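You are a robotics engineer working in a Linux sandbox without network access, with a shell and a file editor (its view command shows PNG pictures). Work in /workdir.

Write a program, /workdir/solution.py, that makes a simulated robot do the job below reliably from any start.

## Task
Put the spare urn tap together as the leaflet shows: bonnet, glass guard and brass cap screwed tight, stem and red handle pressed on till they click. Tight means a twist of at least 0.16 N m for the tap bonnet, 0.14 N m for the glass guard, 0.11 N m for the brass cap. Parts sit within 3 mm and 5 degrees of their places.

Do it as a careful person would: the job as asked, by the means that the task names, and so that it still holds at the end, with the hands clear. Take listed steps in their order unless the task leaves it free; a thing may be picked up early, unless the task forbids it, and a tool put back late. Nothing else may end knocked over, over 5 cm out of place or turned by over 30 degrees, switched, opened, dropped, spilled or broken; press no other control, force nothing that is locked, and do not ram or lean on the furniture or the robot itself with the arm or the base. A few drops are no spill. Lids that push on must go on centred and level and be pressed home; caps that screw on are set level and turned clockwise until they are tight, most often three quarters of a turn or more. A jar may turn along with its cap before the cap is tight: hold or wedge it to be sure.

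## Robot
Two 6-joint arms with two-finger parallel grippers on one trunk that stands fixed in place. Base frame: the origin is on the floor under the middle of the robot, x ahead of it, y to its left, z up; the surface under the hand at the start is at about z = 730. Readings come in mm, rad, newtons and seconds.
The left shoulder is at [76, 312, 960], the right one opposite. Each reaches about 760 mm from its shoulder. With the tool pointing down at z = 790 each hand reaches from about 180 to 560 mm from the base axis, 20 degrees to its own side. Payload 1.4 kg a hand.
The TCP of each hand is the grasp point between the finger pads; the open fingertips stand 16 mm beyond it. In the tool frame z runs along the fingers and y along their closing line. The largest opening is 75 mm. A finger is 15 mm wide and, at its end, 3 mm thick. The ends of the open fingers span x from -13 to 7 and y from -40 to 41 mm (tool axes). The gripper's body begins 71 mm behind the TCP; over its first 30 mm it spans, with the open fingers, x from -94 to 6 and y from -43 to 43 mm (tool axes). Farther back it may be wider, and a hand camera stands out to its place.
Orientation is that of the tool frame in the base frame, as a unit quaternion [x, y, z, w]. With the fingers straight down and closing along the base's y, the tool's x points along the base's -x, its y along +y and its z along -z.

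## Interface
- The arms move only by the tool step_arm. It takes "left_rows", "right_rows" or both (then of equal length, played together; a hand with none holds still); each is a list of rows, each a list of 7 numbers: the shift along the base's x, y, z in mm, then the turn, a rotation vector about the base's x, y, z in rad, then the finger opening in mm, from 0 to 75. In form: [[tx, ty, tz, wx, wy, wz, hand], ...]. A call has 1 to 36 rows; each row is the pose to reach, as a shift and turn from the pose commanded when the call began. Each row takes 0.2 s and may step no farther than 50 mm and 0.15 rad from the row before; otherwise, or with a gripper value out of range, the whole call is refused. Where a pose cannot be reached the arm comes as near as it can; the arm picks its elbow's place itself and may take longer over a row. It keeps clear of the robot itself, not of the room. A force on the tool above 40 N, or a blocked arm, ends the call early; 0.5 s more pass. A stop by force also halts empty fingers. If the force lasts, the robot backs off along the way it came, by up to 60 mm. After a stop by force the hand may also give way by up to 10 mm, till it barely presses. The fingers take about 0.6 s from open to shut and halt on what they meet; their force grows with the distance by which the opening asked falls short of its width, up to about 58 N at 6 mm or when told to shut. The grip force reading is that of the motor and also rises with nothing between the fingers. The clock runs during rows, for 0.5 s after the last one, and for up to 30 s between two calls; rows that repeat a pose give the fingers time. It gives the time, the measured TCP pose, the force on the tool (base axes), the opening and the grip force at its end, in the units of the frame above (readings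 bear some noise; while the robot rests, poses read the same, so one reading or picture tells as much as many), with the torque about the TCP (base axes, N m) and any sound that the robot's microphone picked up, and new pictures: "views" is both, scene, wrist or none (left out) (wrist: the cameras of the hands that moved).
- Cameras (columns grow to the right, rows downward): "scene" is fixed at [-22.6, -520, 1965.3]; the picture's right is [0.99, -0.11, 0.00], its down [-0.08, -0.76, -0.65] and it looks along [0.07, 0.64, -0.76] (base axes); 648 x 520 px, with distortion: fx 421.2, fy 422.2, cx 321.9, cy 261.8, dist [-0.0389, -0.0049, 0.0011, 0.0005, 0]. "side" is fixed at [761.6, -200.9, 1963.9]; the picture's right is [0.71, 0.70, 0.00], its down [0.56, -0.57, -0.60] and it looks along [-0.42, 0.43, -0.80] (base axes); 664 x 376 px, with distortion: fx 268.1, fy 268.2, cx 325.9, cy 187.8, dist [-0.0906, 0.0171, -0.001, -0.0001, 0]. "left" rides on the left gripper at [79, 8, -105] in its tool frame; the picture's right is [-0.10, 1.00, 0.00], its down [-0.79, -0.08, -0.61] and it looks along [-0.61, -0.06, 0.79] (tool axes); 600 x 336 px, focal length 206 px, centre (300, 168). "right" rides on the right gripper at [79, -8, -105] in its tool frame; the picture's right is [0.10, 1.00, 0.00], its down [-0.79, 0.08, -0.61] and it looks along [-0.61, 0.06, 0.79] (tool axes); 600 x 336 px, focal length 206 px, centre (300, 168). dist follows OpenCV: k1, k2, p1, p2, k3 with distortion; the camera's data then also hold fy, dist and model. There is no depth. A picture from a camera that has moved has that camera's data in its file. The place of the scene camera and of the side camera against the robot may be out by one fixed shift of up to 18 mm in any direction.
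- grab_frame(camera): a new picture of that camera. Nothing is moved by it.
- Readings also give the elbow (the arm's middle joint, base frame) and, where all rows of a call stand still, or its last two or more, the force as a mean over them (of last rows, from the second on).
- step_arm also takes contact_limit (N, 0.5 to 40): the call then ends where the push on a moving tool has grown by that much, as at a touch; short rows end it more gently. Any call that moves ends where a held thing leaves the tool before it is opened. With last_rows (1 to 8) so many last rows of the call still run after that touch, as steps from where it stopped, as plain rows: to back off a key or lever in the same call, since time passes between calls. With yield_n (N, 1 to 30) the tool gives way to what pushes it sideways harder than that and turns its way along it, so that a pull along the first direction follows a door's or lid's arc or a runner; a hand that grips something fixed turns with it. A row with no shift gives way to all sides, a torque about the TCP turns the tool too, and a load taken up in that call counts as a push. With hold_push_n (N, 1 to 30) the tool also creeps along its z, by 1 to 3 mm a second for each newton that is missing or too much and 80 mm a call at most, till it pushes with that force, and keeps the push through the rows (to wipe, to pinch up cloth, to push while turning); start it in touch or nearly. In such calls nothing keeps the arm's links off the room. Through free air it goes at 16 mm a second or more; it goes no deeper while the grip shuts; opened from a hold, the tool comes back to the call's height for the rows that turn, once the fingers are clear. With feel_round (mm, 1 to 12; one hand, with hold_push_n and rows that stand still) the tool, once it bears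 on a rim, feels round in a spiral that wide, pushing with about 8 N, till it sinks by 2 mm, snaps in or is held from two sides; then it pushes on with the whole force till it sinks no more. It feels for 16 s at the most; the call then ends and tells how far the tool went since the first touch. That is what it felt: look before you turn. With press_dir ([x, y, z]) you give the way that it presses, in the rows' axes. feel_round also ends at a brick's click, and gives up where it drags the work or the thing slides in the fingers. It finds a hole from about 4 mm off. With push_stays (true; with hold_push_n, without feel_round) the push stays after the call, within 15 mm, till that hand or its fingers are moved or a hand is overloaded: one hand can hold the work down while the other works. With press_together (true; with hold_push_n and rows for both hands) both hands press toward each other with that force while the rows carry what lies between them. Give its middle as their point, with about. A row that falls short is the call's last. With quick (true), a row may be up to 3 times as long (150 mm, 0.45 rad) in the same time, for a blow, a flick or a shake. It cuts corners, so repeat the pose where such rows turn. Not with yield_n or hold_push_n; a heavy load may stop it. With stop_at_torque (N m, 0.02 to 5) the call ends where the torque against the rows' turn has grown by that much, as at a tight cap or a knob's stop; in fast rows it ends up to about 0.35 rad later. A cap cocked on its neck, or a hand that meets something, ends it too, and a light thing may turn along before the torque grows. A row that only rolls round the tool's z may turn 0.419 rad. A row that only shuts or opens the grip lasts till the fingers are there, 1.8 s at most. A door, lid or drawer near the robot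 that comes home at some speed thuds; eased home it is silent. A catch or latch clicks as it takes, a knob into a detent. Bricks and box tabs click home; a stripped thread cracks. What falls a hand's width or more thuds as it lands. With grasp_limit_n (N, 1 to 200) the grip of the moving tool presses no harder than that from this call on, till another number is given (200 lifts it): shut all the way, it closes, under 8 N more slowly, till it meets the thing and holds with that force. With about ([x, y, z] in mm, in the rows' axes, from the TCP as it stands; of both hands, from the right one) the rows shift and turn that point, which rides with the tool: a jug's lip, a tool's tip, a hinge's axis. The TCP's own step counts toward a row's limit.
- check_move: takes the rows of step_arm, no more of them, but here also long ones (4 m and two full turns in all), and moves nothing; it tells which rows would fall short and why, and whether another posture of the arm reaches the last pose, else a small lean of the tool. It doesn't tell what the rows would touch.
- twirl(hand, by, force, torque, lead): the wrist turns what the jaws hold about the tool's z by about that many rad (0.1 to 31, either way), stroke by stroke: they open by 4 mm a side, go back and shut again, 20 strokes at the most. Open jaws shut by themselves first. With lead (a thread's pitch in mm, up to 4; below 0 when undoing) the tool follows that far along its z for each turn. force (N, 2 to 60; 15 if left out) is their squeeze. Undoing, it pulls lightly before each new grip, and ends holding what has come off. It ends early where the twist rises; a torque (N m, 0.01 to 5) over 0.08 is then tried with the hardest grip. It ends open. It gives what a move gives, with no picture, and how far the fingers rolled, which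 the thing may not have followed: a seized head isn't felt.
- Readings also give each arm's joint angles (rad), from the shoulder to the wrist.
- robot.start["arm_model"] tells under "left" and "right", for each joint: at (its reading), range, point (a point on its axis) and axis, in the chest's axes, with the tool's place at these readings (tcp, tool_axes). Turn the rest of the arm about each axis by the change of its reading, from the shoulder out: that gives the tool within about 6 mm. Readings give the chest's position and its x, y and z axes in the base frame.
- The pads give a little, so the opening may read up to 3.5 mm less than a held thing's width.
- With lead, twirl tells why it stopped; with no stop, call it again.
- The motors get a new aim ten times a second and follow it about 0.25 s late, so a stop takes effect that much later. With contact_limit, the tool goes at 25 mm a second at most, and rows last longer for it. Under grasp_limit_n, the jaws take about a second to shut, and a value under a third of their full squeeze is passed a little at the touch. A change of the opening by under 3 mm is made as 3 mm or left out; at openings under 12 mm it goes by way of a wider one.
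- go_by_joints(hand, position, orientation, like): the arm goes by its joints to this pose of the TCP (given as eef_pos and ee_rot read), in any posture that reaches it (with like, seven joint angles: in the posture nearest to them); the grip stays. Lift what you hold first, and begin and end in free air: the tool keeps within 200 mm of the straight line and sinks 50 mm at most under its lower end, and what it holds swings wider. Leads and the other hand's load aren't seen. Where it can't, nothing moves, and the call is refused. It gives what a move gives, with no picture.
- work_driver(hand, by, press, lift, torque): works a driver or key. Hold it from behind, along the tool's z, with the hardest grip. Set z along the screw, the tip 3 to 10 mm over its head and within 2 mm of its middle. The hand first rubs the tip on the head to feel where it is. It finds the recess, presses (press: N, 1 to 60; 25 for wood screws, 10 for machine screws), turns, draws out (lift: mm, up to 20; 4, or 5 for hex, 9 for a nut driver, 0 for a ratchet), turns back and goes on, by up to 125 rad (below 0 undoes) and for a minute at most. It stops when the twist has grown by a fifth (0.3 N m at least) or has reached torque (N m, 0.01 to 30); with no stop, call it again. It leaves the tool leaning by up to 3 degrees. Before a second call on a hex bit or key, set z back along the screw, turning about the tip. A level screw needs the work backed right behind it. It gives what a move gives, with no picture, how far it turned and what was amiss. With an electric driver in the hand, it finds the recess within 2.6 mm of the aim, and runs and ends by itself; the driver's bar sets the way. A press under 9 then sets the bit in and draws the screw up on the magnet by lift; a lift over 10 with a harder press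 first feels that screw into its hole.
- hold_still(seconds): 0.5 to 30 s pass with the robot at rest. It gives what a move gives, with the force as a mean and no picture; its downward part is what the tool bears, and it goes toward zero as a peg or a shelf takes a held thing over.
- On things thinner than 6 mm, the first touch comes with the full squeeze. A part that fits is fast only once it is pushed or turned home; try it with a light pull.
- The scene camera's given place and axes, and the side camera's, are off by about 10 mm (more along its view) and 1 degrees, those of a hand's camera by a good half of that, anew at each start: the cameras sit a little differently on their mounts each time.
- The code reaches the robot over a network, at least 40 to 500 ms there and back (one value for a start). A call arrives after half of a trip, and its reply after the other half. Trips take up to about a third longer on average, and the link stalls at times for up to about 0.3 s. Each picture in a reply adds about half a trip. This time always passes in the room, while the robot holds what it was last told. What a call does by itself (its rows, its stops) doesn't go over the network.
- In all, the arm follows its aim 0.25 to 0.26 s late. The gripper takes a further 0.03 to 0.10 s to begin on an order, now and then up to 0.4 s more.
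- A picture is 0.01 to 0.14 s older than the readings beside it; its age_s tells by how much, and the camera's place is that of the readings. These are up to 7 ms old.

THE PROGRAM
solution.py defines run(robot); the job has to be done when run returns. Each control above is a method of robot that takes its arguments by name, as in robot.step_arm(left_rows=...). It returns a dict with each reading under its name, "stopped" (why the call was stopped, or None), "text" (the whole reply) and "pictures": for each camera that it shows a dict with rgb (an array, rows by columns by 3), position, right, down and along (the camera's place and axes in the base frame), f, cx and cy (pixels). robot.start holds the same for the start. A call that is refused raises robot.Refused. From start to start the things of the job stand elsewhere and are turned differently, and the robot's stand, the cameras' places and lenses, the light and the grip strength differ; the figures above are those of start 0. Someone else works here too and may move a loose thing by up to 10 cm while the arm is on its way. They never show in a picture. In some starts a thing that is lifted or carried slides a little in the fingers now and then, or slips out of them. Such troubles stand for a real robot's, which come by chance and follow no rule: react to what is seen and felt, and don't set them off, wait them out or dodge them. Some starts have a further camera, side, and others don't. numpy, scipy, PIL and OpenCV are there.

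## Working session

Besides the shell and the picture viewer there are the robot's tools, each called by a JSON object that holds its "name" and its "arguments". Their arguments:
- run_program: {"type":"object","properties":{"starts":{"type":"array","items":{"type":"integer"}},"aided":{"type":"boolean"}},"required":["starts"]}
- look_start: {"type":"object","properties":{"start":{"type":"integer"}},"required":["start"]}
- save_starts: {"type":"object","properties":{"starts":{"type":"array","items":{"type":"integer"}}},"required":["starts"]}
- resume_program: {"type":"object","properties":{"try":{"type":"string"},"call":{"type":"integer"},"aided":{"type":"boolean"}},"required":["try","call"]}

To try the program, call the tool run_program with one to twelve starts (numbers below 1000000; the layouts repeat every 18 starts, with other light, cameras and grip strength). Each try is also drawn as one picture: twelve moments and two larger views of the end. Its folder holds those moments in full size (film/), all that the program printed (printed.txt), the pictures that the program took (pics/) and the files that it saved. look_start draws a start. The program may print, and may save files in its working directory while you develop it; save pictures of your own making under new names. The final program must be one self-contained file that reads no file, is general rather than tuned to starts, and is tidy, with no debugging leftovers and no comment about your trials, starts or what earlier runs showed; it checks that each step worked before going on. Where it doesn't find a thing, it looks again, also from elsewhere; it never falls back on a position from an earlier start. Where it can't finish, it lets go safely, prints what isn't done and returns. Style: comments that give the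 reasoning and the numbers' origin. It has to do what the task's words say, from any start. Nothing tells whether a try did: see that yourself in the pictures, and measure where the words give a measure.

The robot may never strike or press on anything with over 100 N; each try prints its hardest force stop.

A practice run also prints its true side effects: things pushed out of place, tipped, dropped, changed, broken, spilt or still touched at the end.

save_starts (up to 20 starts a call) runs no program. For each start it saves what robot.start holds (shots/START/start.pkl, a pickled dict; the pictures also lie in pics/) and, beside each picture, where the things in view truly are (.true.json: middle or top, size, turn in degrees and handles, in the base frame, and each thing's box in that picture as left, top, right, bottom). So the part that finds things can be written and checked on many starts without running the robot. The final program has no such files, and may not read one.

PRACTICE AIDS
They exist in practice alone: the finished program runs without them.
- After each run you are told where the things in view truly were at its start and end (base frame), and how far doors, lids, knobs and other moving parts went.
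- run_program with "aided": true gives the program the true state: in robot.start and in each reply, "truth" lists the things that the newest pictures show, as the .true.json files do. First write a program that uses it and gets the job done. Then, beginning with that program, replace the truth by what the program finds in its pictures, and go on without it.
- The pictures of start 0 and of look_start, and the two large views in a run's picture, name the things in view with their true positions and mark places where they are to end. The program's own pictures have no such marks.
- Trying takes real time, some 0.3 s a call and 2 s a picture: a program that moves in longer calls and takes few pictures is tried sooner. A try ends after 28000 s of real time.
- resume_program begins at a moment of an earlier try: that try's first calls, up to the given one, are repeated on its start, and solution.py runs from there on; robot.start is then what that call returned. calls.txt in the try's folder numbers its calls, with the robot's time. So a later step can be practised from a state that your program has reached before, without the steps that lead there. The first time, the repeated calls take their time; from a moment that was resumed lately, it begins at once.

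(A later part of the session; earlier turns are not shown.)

```bash
cd /workdir; cat src/m_job.py; cat src/z_main.py; cat src/l_finish.py
```

```text
# ----------------------------------------------------------------------------------------------
# The job
# ----------------------------------------------------------------------------------------------
def bring(bench, step, to_lay=False):
    """Takes the part, and either fits it or lays it where it can be taken in a better way."""
    part = bench.parts[step.name]
    if part.holder is None:
        locate(bench, part)
    plan = Plan(bench, step)
    if part.holder is None:
        take(bench, part, *plan.take(to_lay), step.squeeze)
    grasp = Grasp(part.holder, part.local, part.holder.opening + 1)
    (fit_cost, fit_pose), (lay_cost, lay_pose) = plan.fitting(grasp), plan.leave(grasp)
    if fit_cost < lay_cost + 1 and not to_lay:
        Fitting(plan, grasp, fit_pose).run()
    else:
        lay(bench, part, lay_pose)


def finish(bench, step):
    """Brings a part that is on its neck home, and checks that it is."""
    plan = Plan(bench, step)
    part, high = plan.part, gauge(plan)
    if high is None:
        on_neck = part.T
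        bench.lose(part)
        try:
            locate(bench, part)
        except Trouble:  # it is nowhere else, so a poorer sight of it on the neck will do
            part.put(on_neck, spread(1, 1), bench.stand)
            high = gauge(plan, strict=0.6)
    if high is None:
        if part.holder is not None:
            bench.lose(part)
        raise Trouble(f"the {step.name} is not on its neck")
    if step.finish == "click" and not bench.clicked:
        press(plan)
    else:
        if step.finish == "screw":
            screw(plan)
            high = gauge(plan)
            if high is None:
                raise Trouble(f"the {step.name} is not seen on its neck")
        if high > 3 and (gauge(plan, anew=True) or 0) > 3:
            if step.finish == "drop":  # it is taken off, to be fitted anew
                take(bench, part, *plan.pushing(), step.squeeze)
            raise Trouble(f"the {step.name} sits {high:.0f} mm too high")
    part.put(shifted(part.T, (bench.stand.place[2] + step.home - part.place[2]) * Z),
             spread(0.4, 0.7), bench.stand)


def put_aside(bench, step):
    """Moves a part off its board. The light board gives a little whenever a part is taken from
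    it, and that is enough to set the guard rolling over its edge and off the table."""
    part = bench.parts[step.name]
    for _ in range(4):
        try:
            if part.holder is None and part.known and all(
                    board.shape.distance(carry(inv(board.T) @ part.T, part.shape.corners)).min() > 6
                    for board in bench.boards):
                return
            bring(bench, step, to_lay=True)
        except Trouble as trouble:
            print(f"Setback: {trouble}.")


def assemble(bench, step):
    """Does one step of the leaflet. After a setback it goes on from what it then sees."""
    part, setbacks, stuck = bench.parts[step.name], 0, False
    bench.clicked = False
    for arm in bench.arms:
        arm.failures.clear()
    for _ in range(24):
        try:
            if bench.misses > 1:
                find_stand(bench)
            if part.holder is bench.stand:
                return finish(bench, step)
            bring(bench, step, to_lay=stuck and part.holder is not None)
            stuck = False
        except Trouble as trouble:
            print(f"Setback: {trouble}.")
            setbacks, stuck = setbacks + 1, stuck or isinstance(trouble, Stuck)
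            if isinstance(trouble, Slipped):
                # It may have dropped into its place: a hand goes on by some 7 cm before it stops.
                place = carry(inv(bench.stand.T), part.place)
                if norm((place - step.neck)[:2]) < 100:
                    put_on_neck(bench, step, min(place[2], step.level(0)))
            if setbacks > 9:
                raise
    raise Trouble(f"the {step.name} could not be brought to its place")
def clear_away(bench):
    """Lays down what a hand still holds, and takes both hands away from the work."""
    for arm in sorted(bench.arms * 3, key=lambda arm: not arm.load):  # three tries for each
        try:
            for part in arm.load:
                plan = Plan(bench, STEP[part.name])
                lay(bench, part, plan.leave(Grasp(arm, part.local, arm.opening + 1))[1])
            make_room(arm)
            park(arm)
        except Trouble as trouble:
            print(f"While clearing away: {trouble}.")


def run(robot):
    bench, left = Bench(robot), list(STEPS)
    try:
        survey(bench)
        while left:
            if left[0].name == "bush":
                put_aside(bench, STEP["guard"])
            assemble(bench, left[0])
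            print(f"The {left.pop(0).name} is fitted.")
        straighten(bench)
    except Trouble as trouble:
        undone = ", ".join(f"fitting the {step.name}" for step in left) or "squaring the handle"
        print(f"Giving up: {trouble}. Not done: {undone}.")
    clear_away(bench)
# ----------------------------------------------------------------------------------------------
# Pressing and screwing a part home, and checking it
# ----------------------------------------------------------------------------------------------
PUSH = 2.0  # N downward while screwing
EARLY = 35  # degrees into a stroke


def looks_bright(view, part):
    """Whether a part's near side is bright. An empty neck or the bare stem may show edges like the
    seat's or the spring's, but has under 0.3 of the table's brightness there; they have 0.5."""
    radius, _, top = part.shape.corners.max(0)
    near = radius * unit(carry(inv(part.T), view.T[:3, 3]) * [1, 1, 0])
    points = carry(part.T, [turn(a * Z) @ near + z * Z
                            for a, z in product((-0.3, 0, 0.3), np.linspace(-top, top, 24))])
    points = points[view.open_to(points, part.shape)]
    return len(points) > 2 and np.median(sample(view.tones[0], view.project(points[None]))) > 0.35


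def gauge(plan, anew=False):
    """How much too high the top of a part on its neck is seen to be; None if it isn't seen there.
    With anew, the cameras don't look from where they are."""
    bench, part, step = plan.bench, plan.part, plan.step
    heights = np.arange(step.home, max(part.place[2] - bench.stand.place[2], step.home) + 4, 4)
    points = carry(plan.at_height(step.home), lathe([(part.shape.corners[:, 2].max(), 8)], sides=8))
    faint = part.name in ("seat", "spring")  # the others have a support of 0.5 or more
    squat = part.name == "bush"  # it can jam askew, by some 25 degrees

    def high():
        return carry(part.T, part.shape.corners)[:, 2].max() - points[0, 2]

    def seen(arm):
        doubt = spread([0.3, 0.3, 3 + len(heights)], 12 if squat else 1)
        part.put(plan.at_height(heights.mean()), doubt, bench.stand)
        starts = [*map(plan.at_height, heights)] + squat * [
            plan.at_height(step.home + 3) @ pose(axes=turn(20 * DEG * spin[:3, 0]))
            for spin in SPINS[::6]]
        view = bench.look(arm)
        return bench.sight(view, part, 0.25 if faint else 0.4, starts).good and high() > -6 and (
            not faint or looks_bright(view, part))

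    def merit(sights):
        return np.exp(-((sights[:, 2] + 0.55) / 0.3) ** 2)  # some 35 degrees down

    arms = sorted(bench.arms, key=lambda arm: norm(arm.camera.place - part.place))
    near = [arm for arm in arms if norm(arm.camera.place - part.place) < 240 and not anew]
    if any(map(seen, near)) or any(
            go_to_see(arm, points, merit, bench.parts.values()) and seen(arm) for arm in arms):
        return high()
    return None


def regrip(plan, grasp, T, squeeze):
    """Takes hold of a part that is on its neck."""
    reach_for(plan.bench, plan.part, grasp, T)
    clasp(plan.part, grasp, squeeze)
    plan.bench.stand.loosen(on_table(2, 3))  # what comes next may shift it


def press(plan):
    """Presses harder and harder, straight down, till the part is heard to snap on."""
    bench, part = plan.bench, plan.part
    grasp, T = plan.pushing()
    regrip(plan, grasp, T, 200)
    arm = grasp.arm
    rest, point = arm.aim, arm.reading[:3, 3] + part.place - arm.place
    for force in range(5, 60, 4):
        reply = arm.play(line(arm.aim, arm.chain.pressing(rest, point, force), 5, 0.03))
        if bench.clicked or reply["stopped"] or arm.force[2] > 35:  # the arm stops at 40 N
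            break
    if not reply["stopped"]:
        arm.play(line(arm.aim, rest, 8, 0.05))
    let_go(arm)
    if not bench.clicked:
        arm.failures.append((T, 1.5))
        raise Trouble(f"the {part.name} did not click")


def straighten(bench):
    """The handle spins freely with the stem, so the work beside it may have turned it. A light
    pinch on its flat faces squares it again: near its top, as fingers that shut on its round foot
    would turn it."""
    step = copy(STEP["handle"])
    step.grips = {16: 0}
    plan = Plan(bench, step)
    plan.part.put(plan.at_height(step.home), spread(0.4, 0.7), bench.stand)
    plan.grasps = [grasp for grasp in plan.grasps if grasp.width < 12]
    for grasp in plan.grasps:
        grasp.opening = 24  # room for its 17 mm side, however it is turned
    for _ in range(4):
        try:
            grasp, T = plan.pushing()
            regrip(plan, grasp, T, 25)
            return let_go(grasp.arm)
        except Trouble as trouble:
            print(f"Setback: {trouble}.")
    raise Trouble("the handle could not be pinched")


def stroke(plan, grasp, span):
    """Turns the part in the hand clockwise by up to span degrees. Returns how far it went, and
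    whether the part then resisted with its tight twist. Unless that was early in the stroke, the
    hand opens and goes back.

    The hand leans, so it goes round the part's axis on a cone. The grip is light enough to slip
    at about 0.6 N m, before the stand would turn along."""
    arm, first, axis = grasp.arm, grasp.arm.T, plan.part.place
    lead = twist_to(arm.reading_at(first), arm.aim)

    def order(angle, push):
        T = turned_about(first, axis, turn(-angle * DEG * Z))
        aim = moved(arm.reading_at(T), lead)
        return arm.chain.pressing(aim, aim[:3, 3] + axis - T[:3, 3], push)

    def angle_now():
        return -turn_of(arm.T[:3, :3] @ first[:3, :3].T)[2] / DEG

    def twist_at(angle):
        """The torque on the hand about the part's axis; the wrist's friction adds up to 0.15."""
        arm.play(line(arm.aim, order(angle, PUSH), 10, 0.05))
        return arm.torque[2] + np.cross(arm.place - axis, arm.force)[2] / 1000

    arm.play([order(0, PUSH)])
    reply = arm.play([order(angle, PUSH) for angle in range(5, span + 1, 5)], stop_at_torque=0.25)
    at = angle_now()
    firm = reply["stopped"] and np.median(
        [twist_at(at + more) for more in (3, 6, 9)]) > plan.step.tight + 0.17
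    end = angle_now()
    arm.play(line(arm.aim, order(end, 0), 10, 0.05))
    if not (firm and at < EARLY):
        arm.grip(grasp.opening)
        arm.play([order(angle, 0) for angle in np.linspace(end, 0, int(abs(end) / 6) + 2)[1:]])
    return at, firm


def screw(plan):
    """Turns the part clockwise, stroke by stroke, till it is tight. A hand that meets something
    feels a twist too, so only one that comes early in a stroke counts."""
    bench, part, step = plan.bench, plan.part, plan.step
    grasp, tools = plan.turning()
    regrip(plan, grasp, tools[0], step.squeeze)
    arm, axes, span = grasp.arm, tools[0][:3, :3], 10 * (len(tools) - 1)
    stand, turned = bench.stand.T, 0
    for _ in range(60):
        at, firm = stroke(plan, grasp, span)
        if firm and at < EARLY:
            return let_go(arm)
        if firm:
            span = max(EARLY + 5, int(at) - 20)
        # The part has sunk, and the stand may have crept: the hand is centred anew.
        sunk = np.clip(part.local[2, 3] - step.home, 0, PITCH * max(0, at) / 360)
        part.local = shifted(part.local, -sunk * Z)
        part.loosen(spread([0, 0, 0.3], 0))
        bench.stand.loosen(on_table(1.5, 2))
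        bench.look(bench.other(arm))  # the near camera sees too little of the stand
        bench.sight(bench.look(arm), part, 0.7 * plainness(part))
        drift, turned = twist_to(stand, bench.stand.T), turned + at
        if (bench.misses > 1 or norm(drift[:3]) > 12 or abs(drift[5]) > 8 * DEG
                or turned > 360 * (THREAD / PITCH + 2)):
            break
        arm.glide(pose(part.place - axes @ grasp.held[:3, 3], axes), step=5, touch=np.inf)
        clasp(part, grasp, step.squeeze)
    let_go(arm)
    raise Trouble(f"the {part.name} is not tight yet")
```

```bash
cd /workdir; cat src/k_fit.py; cat src/j_handle.py; cat src/h_plan.py
```

```text
# ----------------------------------------------------------------------------------------------
# Fitting a part
# ----------------------------------------------------------------------------------------------
# Tries, in mm along and across the own camera's line of sight, along which it judges worst. The
# tightest gate, the bush's, takes a part from about half a millimetre off.
PECKS = [(0, 0), (0, 0), (0.9, 0), (-0.9, 0), (0, 0.9), (0, -0.9), (1.8, 0), (-1.8, 0), (0, 1.7),
         (0, -1.7), (2.8, 0), (-2.8, 0)]
PITCH, THREAD = 2.0, 6.0  # mm that the threads lead in a turn, and in all


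def put_on_neck(bench, step, height):
    """Takes the part to be upright on its neck, where only its height is unsure."""
    bench.parts[step.name].put(bench.stand.T @ pose([*step.neck[:2], height]),
                               spread([0.3, 0.3, 2], 1), bench.stand)


class Fitting:
    """Brings a part that is in the hand down onto its neck, with both hands' cameras watching."""

    def __init__(self, plan, grasp, T):
        self.plan, self.bench, self.step, self.part = plan, plan.bench, plan.step, plan.part
        self.grasp, self.arm, self.axes = grasp, grasp.arm, T[:3, :3]
        self.observer = None

    @property
    def height(self):
        return self.part.place[2] - self.bench.stand.place[2]

    def gate(self, number):
        """A gate's place, and the height of the part's middle as it gets there."""
        name, point, meets = self.step.gates[number]
        place = carry(self.bench.thing(name).T, point)
        return place, place[2] - self.bench.stand.place[2] - meets

    def tool(self, height, over):
        """The tool's pose with the part upright at this height, over that point."""
        held = self.part.local
        R = swing(self.axes @ held[:3, 2], self.bench.stand.T[:3, 2]) @ self.axes
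        return pose([*over[:2], self.bench.stand.place[2] + height] - R @ held[:3, 3], R)

    def post_observer(self, place):
        """The hand's own camera can't tell distance well; the other one looks from the side."""
        bench, other = self.bench, self.bench.other(self.arm)
        own = unit((place - self.arm.camera.place) * [1, 1, 0])
        points = place + lathe([(-3, 8), (10, 8), (20, 8)], sides=4)

        def merit(sights):
            return abs(np.cross(own, sights)[:, 2]) * np.exp(-((sights[:, 2] + 0.45) / 0.5) ** 2)

        other.grip(0)
        if go_to_see(other, points, merit, [bench.thing(gate[0]) for gate in self.step.gates]):
            self.observer = other

    def watch(self, shift=0.5):
        """Looks with both cameras; the part may have slid by shift between the pads."""
        bench, part = self.bench, self.part
        part.loosen(slack(self.arm, shift, 2 * shift))
        for arm in filter(None, (self.observer, self.arm)):
            view = bench.look(arm)
            for name, _, _ in self.step.gates:
                if name in PARTS:
                    bench.sight(view, bench.parts[name], 0.7 * plainness(bench.parts[name]))
            see_held(bench, view, part)
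        bench.mind_stand()

    def above(self, gap):
        """The tool's pose with the part's lower end this high over the first gate."""
        place, _ = self.gate(0)
        top = place[2] - self.bench.stand.place[2] - self.part.shape.corners[:, 2].min()
        return self.tool(top + gap, place)

    def approach(self):
        go(self.arm, self.above(20))
        inspect(self.bench, self.part)
        self.arm.slide(self.above(10))
        self.post_observer(self.gate(0)[0])
        self.watch(2)

    def descend(self, place, meets, until):
        """Goes down through a gate. A few newtons slide a part into the chamfer; much more than
        half the squeeze would turn it between the pads."""
        arm, push = self.arm, min(6, 0.45 * self.step.squeeze)
        if arm.glide(self.tool(meets + 1, place)):
            arm.settle(self.tool(self.height, place))
        if arm.sink(self.tool(max(until, meets - 3), place), 2, push):
            arm.sink(shifted(arm.T, (until - self.height) * Z), 3, push)
        arm.relax()

    def enter(self, number, rest, beyond):
        """Passes a gate, after which the part is to come to rest at that height; it is pushed a
        little beyond. If it comes to stand on the rim, it is lifted and tried a little beside."""
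        arm = self.arm
        for along, across in PECKS:
            place, meets = self.gate(number)
            arm.glide(self.tool(meets + 3, place), touch=np.inf if self.height < meets else TOUCH)
            self.watch()
            place, meets = self.gate(number)
            sight = unit((place - arm.camera.place) * [1, 1, 0])
            self.descend(place + along * sight + across * np.cross(Z, sight), meets, rest - beyond)
            self.watch()
            if self.height < meets - min(5, 0.6 * (meets - rest)) and norm(
                    (self.part.place - self.gate(number)[0])[:2]) < 3:
                return
        raise Stuck(f"the {self.part.name} does not go into its place")

    def run(self):
        """Takes the part through all its gates, and leaves it there."""
        self.approach()
        last, finish = len(self.step.gates) - 1, self.step.finish
        try:
            for number in range(last):
                self.enter(number, self.gate(number + 1)[1] + 4, 0)
            self.enter(last, self.plan.lowest(self.grasp) + THREAD * (finish == "screw"),
                       {"drop": 0, "click": 2, "screw": THREAD}[finish])
        except Slipped:
            let_go(self.arm)
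            raise
        except Trouble:  # the part is drawn straight up and off
            rise = max(0, self.above(20)[2, 3] - self.arm.place[2])
            self.arm.glide(shifted(self.arm.T, rise * Z), step=5, touch=np.inf)
            raise
        put_on_neck(self.bench, self.step, self.height)
        let_go(self.arm)
# ----------------------------------------------------------------------------------------------
# Taking and laying down parts
# ----------------------------------------------------------------------------------------------
def slack(arm, shift, rotation):
    """The doubt of a part between the pads, which leave it free only in their own plane."""
    return spread([shift, 0.1, shift], rotation * np.array([0.15, 1, 0.15]), arm.T[:3, :3])


def see_held(bench, view, part):
    """Fits a held part, also as it would be if it had swung between the pads."""
    tool = part.holder.T
    starts = [turned_about(part.T, tool[:3, 3] + 10 * tool[:3, 2], turn(a * DEG * tool[:3, 1]))
              for a in (0, -9, 9)]
    return bench.sight(view, part, 0.6 * plainness(part), starts)


def clasp(part, grasp, squeeze):
    """Shuts the fingers on a part."""
    arm = grasp.arm
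    arm.grip(0, squeeze)
    if not grasp.least < arm.opening < grasp.width + 2.5:
        arm.failures.append((arm.T, 1.5))
        let_go(arm)
        raise Trouble(f"the fingers missed the {part.name}")


def let_go(arm):
    """Opens the hand and draws it back."""
    for part in arm.load:
        part.put(part.T, spread(1, 2))
    arm.grip(arm.opening + 9)
    arm.slide(backed(arm.T), step=10)


def reach_for(bench, part, grasp, T):
    """Brings the open fingers round a part, looking again and again, as it may be moved."""
    arm, planned, loose = grasp.arm, part.T, part.holder is None

    def goal(share):
        R = swing(planned[:3, 2], part.T[:3, 2]) @ T[:3, :3]
        return backed(pose(part.place - R @ grasp.held[:3, 3], R), share)

    def seen():
        part.loosen(spread(0.5, 1) if loose else spread(0.1, 0.3))
        view = bench.look(arm)
        if not loose:
            bench.mind_stand()
        if bench.sight(view, part, 0.55 * plainness(part)).good or not loose:
            return True
        # It may have rolled; and with no fixture in sight, the hand may be a centimetre off.
        part.loosen(spread([5, 5, 2], 3))
        starts = [shifted(part.T, shift) for shift in box((-9, 0, 9), (-9, 0, 9), (0,))]
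        return bench.sight(view, part, 0.8 * plainness(part), starts).good

    go(arm, goal(1), grasp.opening)
    there = seen()
    if there:
        arm.slide(goal(0.45), step=10)
        there = seen()
    if not there:
        arm.slide(goal(1), step=10)
        raise Trouble(f"the {part.name} is not where it was")
    arm.glide(goal(0.12), step=5)
    seen()
    # A thin part that lies is held best with the fingertips right down on what it lies on.
    deeper = 2 * (abs(part.T[2, 2]) < 0.7 and grasp.width < 18)
    if not arm.glide(shifted(goal(0), -deeper * Z), step=2.5):
        arm.relax()  # pressing would drag the board along
        if arm.place[2] - goal(0)[2, 3] > 8:  # the table is met at most 5 mm early
            arm.failures.append((T, 3))
            arm.slide(goal(1), step=10)
            raise Trouble(f"the hand met something on its way to the {part.name}")


def take(bench, part, grasp, T, squeeze):
    """Picks a part up, with the tool at T."""
    arm = grasp.arm
    part.missed.append(part.place)
    reach_for(bench, part, grasp, T)
    clasp(part, grasp, squeeze)
    part.missed, part.leads = [], []
    held = inv(arm.T) @ part.T  # the pads square it up and centre it
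    square = [0, 1, 0] if abs(held[1, 2]) > 0.9 else [1, 0, 1]
    held[:3, :3] = swing(held[:3, 2], held[:3, 2] * square) @ held[:3, :3]
    held[1, 3] = 0
    part.put(arm.T @ held, slack(arm, 1, 3), arm)
    arm.slide(shifted(arm.T, 35 * Z), step=8)
    inspect(bench, part)


def inspect(bench, part):
    """Looks at how the part sits in the hand."""
    part.loosen(slack(part.holder, 1, 3))
    see_held(bench, bench.look(part.holder), part)


def lay(bench, part, T):
    """Sets the part down on the table."""
    arm = part.holder
    go(arm, shifted(T, 20 * Z))
    inspect(bench, part)
    above = carry(part.T, part.shape.corners)[:, 2].min() - TABLE
    with suppress(Stuck):  # the table may turn it in the hand
        if not arm.glide(shifted(arm.T, -(above + 1.5) * Z), step=4):
            arm.relax()
    let_go(arm)
# ----------------------------------------------------------------------------------------------
# The steps of the leaflet, and the choice of how to hold each part
# ----------------------------------------------------------------------------------------------
class Step:
    """How one part is fitted. Heights are in mm above the table.

    neck is the axis that it goes on, and home the height of its middle once it is fitted. gates
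    are the tight places on its way down, as (what it meets, that thing's point, the height on
    the part's own axis that meets it). grips are the heights on its axis where it can be held,
    each with a cost. finish is "drop", "click" or "screw"."""

    def __init__(self, name, neck, home, gates, grips, squeeze, finish, tight=0.0):
        self.name, self.neck, self.home, self.gates = name, neck, home, gates
        self.grips, self.squeeze, self.finish, self.tight = grips, squeeze, finish, tight

    def level(self, number):
        """The height of the part's middle as it gets to a gate."""
        thing, point, meets = self.gates[number]
        return HOMES[thing] + point[2] - meets


STEPS = [
    Step("seat", TAP_NECK, 80, [("stand", TAP_NECK, -10)], {9: 0, 6: 0.5, -2: 2}, 12, "drop"),
    Step("stem", TAP_NECK, 105, [("seat", 14.1 * Z, -28.1)],
         {1: 0, 10: 0, 20: 0.3, -9: 0.3}, 40, "click"),
    Step("spring", TAP_NECK, 105, [("stem", 28.1 * Z, -7.9)], {4: 0, 6: 0.3}, 10, "drop"),
    Step("bonnet", TAP_NECK, 98, [("stem", 28.1 * Z, 15), ("stand", TAP_NECK, -19.9)],
         {-7: 0, 17: 1}, 25, "screw", 0.16),
    Step("handle", TAP_NECK, 147, [("stem", 28.1 * Z, -27.9)], {5: 0, 16: 0.3, -5: 0.3}, 40,
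         "click"),
    Step("bush", GLASS_NECK, 91, [("stand", GLASS_NECK, -6.8)], {6: 0, -2: 2}, 10, "drop"),
    Step("tube", GLASS_NECK, 132, [("bush", 6.8 * Z, -45)], {15: 0, 30: 0.2, 0: 0.3}, 15, "drop"),
    Step("guard", GLASS_NECK, 130, [("tube", 45 * Z, -48.3), ("stand", GLASS_NECK, -48.3)],
         {5: 0, 20: 0.3, 33: 0.8}, 35, "screw", 0.14),
    Step("cap", GLASS_NECK, 176, [("guard", 48.3 * Z, -8)], {3: 0, -2: 2}, 25, "screw", 0.11)]
STEP = {step.name: step for step in STEPS}
HOMES = {"stand": 0, **{step.name: step.home for step in STEPS}}
SPINS = np.array([pose(axes=turn(a * Z)) for a in np.arange(0, 360, 10) * DEG])
LEANS = np.array([pose(axes=facing(azimuth * DEG, tilt * DEG))
                  for azimuth in range(-90, 91, 45) for tilt in range(-45, 55, 5)])
FREE_PLACES = np.array([(300, y, TABLE) for y in (0, 170, -170, 300, -300)])  # before the boards
REGRASP = 3.0  # the cost of setting a part down and taking it anew


def backed(T, share=1.0):
    """A pose on the way by which the fingers come to a part and leave it: back and up."""
    T = T.copy()
    T[..., :3, 3] += share * (30 * Z - 20 * T[..., :3, 2])
    return T


class Grasp:
    """A way to hold a part. held is the part's pose in the tool's frame, but for its spin."""

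    def __init__(self, arm, held, width, cost=0.0):
        self.arm, self.held, self.width, self.cost = arm, held, width, cost
        self.opening = width + 8
        # Pads and rubber give, and a part that is met at a slant turns.
        self.least = 0.7 * width - 1 if abs(held[1, 2]) < 0.2 else 4

    @classmethod
    def all(cls, arms, step):
        """The pads close across the part's axis, whose lower end leans from the fingers' way
        toward the camera. The deeper the part lies between the pads, the safer it is."""
        skin, grasps = PARTS[step.name].skin, []
        for height, cost in step.grips.items():
            for spin in SPINS[:10:9] if step.name == "handle" else SPINS[:1]:
                width = np.ptp(skin[abs(skin[:, 2] - height) < 5] @ spin[1, :3])
                hand = bulk(round(width))
                for lean, depth in product(np.arange(-172.5, 180, 7.5), (8, 11, 13.5)):
                    held = pose((-1.5, 0, depth), turn((lean + 180) * DEG * Y)) @ pose(
                        -height * Z) @ spin
                    # A wider section must stay clear, even if the grip is 2 mm off. A grasp whose
                    # pads may then just catch on one is a last resort.
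                    points = carry(held, np.r_[skin - 2 * Z, skin + 2 * Z])
                    wider = points[abs(points[:, 1]) > width / 2 + 1]
                    wider[:, 1] = round(width) / 2 + 1
                    risk = (depth - 8) / 8 + 4 * (hand.distance(wider) < 0).any()
                    if hand.distance(points).min() > -1:
                        grasps += [cls(arm, held, width, cost + risk) for arm in arms]
        return grasps

    @classmethod
    def askew(cls, arms, shape):
        """Grasps that meet a part at a slant or on its ends, to fetch it where no other fits."""
        grasps = []
        for lean, skew in product(np.arange(-177, 180, 4), range(-75, 91, 15)):
            held = pose((-1.5, 0, 13), turn(skew * DEG * Z) @ turn(lean * DEG * Y))
            points = carry(held, shape.skin)
            points = points[(abs(points[:, 0] + 4) < 12) & (points[:, 2] < 17)]
            width = 2 * abs(points[:, 1]).max()
            if width < 62 and bulk(round(width)).distance(carry(held, shape.skin)).min() > -1:
                cost = 4 * abs(np.sin(2 * skew * DEG))
                grasps += [cls(arm, held, width, cost) for arm in arms]
        return grasps

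    def tools(self, P, spins=SPINS):
        """The tool's poses with the part at P (one pose or a stack), for each spin."""
        return P[..., None, :, :] @ spins @ inv(self.held)

    def strain(self, tools):
        """The cost of tool poses by the joints, the table and the robot itself alone."""
        chain = self.arm.chain
        q = chain.solve(tools)
        room = chain.room(q)
        corners = bulk(round(self.opening)).hull @ tools[..., :3, :3].swapaxes(-1, -2)
        corners += tools[..., None, :3, 3]
        low = np.minimum(corners[..., 2].min(-1) - TABLE, off_beam(corners) - 10)
        apart = norm(tools[..., :2, 3] - self.arm.bench.other(self.arm).home[:2, 3], axis=-1)
        cost = 0.2 / np.maximum(room, 0.01) + 0.5 * q[..., 4] ** 2 + 0.1 * q[..., 5] ** 2
        return np.where((room > 0.08) & (low > 0.5) & (apart > 180), cost, np.inf)

    def crowding(self, T, things):
        """The cost of the hand's nearness to things, at T and on its way there, of a joint's
        nearness to its end once the errors of the readings are allowed for, and of earlier
        failures in poses like it."""
        if self.arm.apart(backed(T), self.arm.bench.other(self.arm).parked) < 20:
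            return np.inf
        cost = 20 * max(0, 0.05 - self.arm.room(T))
        for at in (T, backed(T, 0.3), backed(T)):
            for thing in things:
                gap = self.arm.clearance(at, self.opening, [thing], floor=0)
                if thing.shape in BOARDS:  # the fingertips may come close to what a part lies on
                    gap = min(gap + 3.5, 2 + self.arm.clearance(
                        at, self.opening, [thing], floor=0, above=TABLE + BOARD_TOP + 2))
                if thing.holder is not None and norm((thing.place - T[:3, 3])[:2]) > 35:
                    gap -= 6  # the other neck's parts are near the hand's top, which strays more
                if gap < (-4 if thing.name in PARTS and thing.holder is None else 2):
                    return np.inf
                cost = max(cost, max(0, 6 - gap) ** 2 / 8)
        for failed, weight in self.arm.failures:
            off = twist_to(T, failed)
            cost += weight * (norm(off[:3]) < 130 and norm(off[3:]) < 25 * DEG)
        return cost

    def best(self, poses, things, spins=SPINS, limit=np.inf):
        """The cheapest spin for holding the part at all these poses: its cost, and the tool's
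        pose at the last of them."""
        tools = self.tools(np.array(poses), spins)
        strain = self.strain(np.concatenate([tools, backed(tools[-1:])])).max(0)
        best = np.inf, None
        for k in np.argsort(strain):
            if strain[k] >= min(limit, best[0]):
                break
            cost = strain[k] + self.crowding(tools[-1, k], things)
            if cost < best[0]:
                best = cost, tools[-1, k]
        return best


class Plan:
    """How a part gets from where it lies to its place: in one grasp, or by way of the table.

    The necks are far out, so the hand must lean forward there by 30 degrees or more. A part that
    can't be taken in such a grasp is first laid on the free table, turned to suit."""

    def __init__(self, bench, step):
        self.bench, self.step, self.part = bench, step, bench.parts[step.name]
        self.things = bench.obstacles(self.part)
        self.grasps = Grasp.all(bench.arms, step)
        self.spins = SPINS[::18] if step.name == "handle" else SPINS
        gaps = np.min([thing.shape.distance(carry(inv(thing.T), FREE_PLACES))
                       for thing in self.things], axis=0)
        self.places = FREE_PLACES[gaps >= min(60, gaps.max())]
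        self.rests = self.free_rests()
        own = np.array([grasp.cost for grasp in self.grasps])[:, None]
        self.rest_costs = np.array([grasp.strain(grasp.tools(self.rests, self.spins)).min(1)
                                    for grasp in self.grasps]) + own
        self.final = np.array([self.fitting(grasp)[0] for grasp in self.grasps])
        self.to_go = self.final
        for _ in range(3):
            self.worth = REGRASP + (self.rest_costs + self.to_go[:, None]).min(0)
            self.to_go = np.minimum(self.final, (self.rest_costs + self.worth).min(1))

    def free_rests(self):
        """Poses in which the part can be left on the free table in front of the boards."""
        corners = self.part.shape.corners
        ways = [turn(a * Z) @ turn(np.pi / 2 * Y) @ turn(np.pi / 2 * Z)
                for a in np.arange(0, 360, 30) * DEG]
        if np.ptp(corners[:, 2]) < 1.5 * np.ptp(corners[:, 0]):
            ways.append(np.eye(3))
        return np.array([pose(place - (corners @ R[2]).min() * Z, R) for R in ways
                         for place in self.places])

    def at_height(self, height):
        return self.bench.stand.T @ pose([*self.step.neck[:2], height])

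    def lowest(self, grasp):
        """The height of the part's middle when it is home or the fingers are on the neck."""
        if self.step.finish == "screw":  # it goes over its neck
            return self.step.home
        tips = carry(inv(grasp.held), gripper(round(grasp.width)).corners)
        tips = tips[norm(tips[:, :2], axis=1) < 30]
        return max(self.step.home, self.step.neck[2] + 2 - tips[:, 2].min())

    def fitting(self, grasp):
        """The cost of fitting the part in this grasp, and the tool's pose at the end of it."""
        lean = angle(-grasp.held[:3, 2], Z)
        if lean > 100 * DEG or abs(grasp.held[1, 2]) > 0.5:
            return np.inf, None
        depth = self.step.level(-1) - self.lowest(grasp)
        if depth < 2:  # it would be let go before it is in
            return np.inf, None
        thing, point, _ = self.step.gates[0]
        top = HOMES[thing] + point[2] - self.part.shape.corners[:, 2].min()
        cost, T = grasp.best([self.at_height(top + 20), self.at_height(self.lowest(grasp))],
                             self.things, self.spins)
        return cost + lean ** 2 + 2 / depth, T

    def take(self, to_lay=False):
        """The grasp to take the part in, and the tool's pose for it."""
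        best = self.cheapest(
            self.grasps, (self.rest_costs + self.worth).min(1) if to_lay else self.to_go)
        if best[1] is None:
            grasps = self.grasps + Grasp.askew(self.bench.arms, self.part.shape)
            best = self.cheapest(grasps, np.array([self.tip_out(grasp)[0] for grasp in grasps]))
        if best[1] is None:
            raise Trouble(f"no hand can take the {self.part.name} where it lies")
        return best[1:]

    def cheapest(self, grasps, to_go):
        """The least cost of taking the part and going on, with that grasp and the tool's pose."""
        poses = np.array([shifted(self.part.T, 35 * Z), self.part.T])
        bounds = to_go + [grasp.cost + grasp.strain(grasp.tools(poses, self.spins)).max(0).min()
                          for grasp in grasps]
        best = np.inf, None, None
        for k in np.argsort(bounds):
            if bounds[k] >= best[0]:
                break
            grasp, rest = grasps[k], to_go[k] + grasps[k].cost
            cost, T = grasp.best(poses, self.things, self.spins, best[0] - rest)
            if cost + rest < best[0]:
                best = cost + rest, grasp, T
        return best

    def leave(self, grasp):
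        """The cost of going on by way of the table, and the tool's pose for setting down."""
        best = np.inf, None
        for k in np.argsort(self.worth):
            cost, T = grasp.best([self.rests[k]], self.things, self.spins, best[0] - self.worth[k])
            if cost + self.worth[k] < best[0]:
                best = cost + self.worth[k], T
        return best if best[1] is not None else (30.0, self.tip_out(grasp)[1])

    def tip_out(self, grasp):
        """The cost, and the tool's pose, of letting the part topple onto the table if it can't be
        laid flat in this grasp. It should fall little, and not end upside down."""
        tools = np.array([pose(place, turn(grasp.arm.azimuth(place) * Z)) for place in self.places])
        tools = (tools[:, None] @ LEANS).reshape(-1, 4, 4)
        corners = np.vstack([bulk(round(grasp.opening)).hull,
                             carry(grasp.held, self.part.shape.hull)])
        tools[:, 2, 3] += 1 - (tools[:, 2, :3] @ corners.T).min(1)
        parts = tools @ grasp.held
        costs = grasp.strain(tools) + (parts[:, 2, 3] - TABLE) / 3 + 40 * np.maximum(
            0, -parts[:, 2, 2] - 0.15)
        return costs.min(), tools[costs.argmin()]

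    def upright(self, P):
        """The grasps from above or from the side of the part as it stands at P, and the tool's
        poses and their strain for each spin."""
        for grasp in self.grasps:
            if grasp.held[2, 2] < -0.2:
                tools = grasp.tools(P, self.spins)
                yield grasp, tools, grasp.strain(np.array([tools, backed(tools)])).max(0)

    def pushing(self):
        """The grasp, and the tool's pose, in which a push strains the soft wrist least."""
        # The pads square the handle up best by its flat faces, hence the cost of the width.
        choices = [(grasp.cost + cost + grasp.width / 5
                    + grasp.arm.chain.leverage(T, self.part.place) / 20, grasp, T)
                   for grasp, tools, strain in self.upright(self.part.T)
                   for T, cost in zip(tools, strain) if cost < np.inf]
        best = np.inf, None, None
        for cost, grasp, T in sorted(choices, key=lambda choice: choice[0]):
            if cost < best[0]:
                best = min(best, (cost + grasp.crowding(T, self.things), grasp, T),
                           key=lambda choice: choice[0])
        if best[1] is None:
            raise Trouble(f"no hand can press on the {self.part.name}")
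        return best[1:]

    def turning(self):
        """The grasp that allows the longest stroke, and the tool's poses along it, clockwise."""
        def longest(costs):
            runs = [list(takewhile(lambda k: costs[k] < 4, range(first, first - 12, -1)))
                    for first in range(len(costs))]
            run = min(runs, key=lambda run: sum(costs[k] / 6 - 1 for k in run))
            return sum(costs[k] / 6 - 1 for k in run), run

        choices = [(longest(strain)[0] + 2 * grasp.cost, grasp, tools, strain)
                   for grasp, tools, strain in self.upright(self.at_height(self.step.home - 2))]
        best = 0, None, []
        for bound, grasp, tools, strain in sorted(choices, key=lambda choice: choice[0])[:40]:
            if bound < best[0] - 0.5:
                cost, run = longest([cost + grasp.crowding(T, self.things) if cost < 4 else cost
                                     for T, cost in zip(tools, strain)])
                best = min(best, (cost + 2 * grasp.cost, grasp, tools[run]),
                           key=lambda choice: choice[0])
        if len(best[2]) < 3:
            raise Trouble(f"no hand can turn the {self.part.name}")
        return best[1:]
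```

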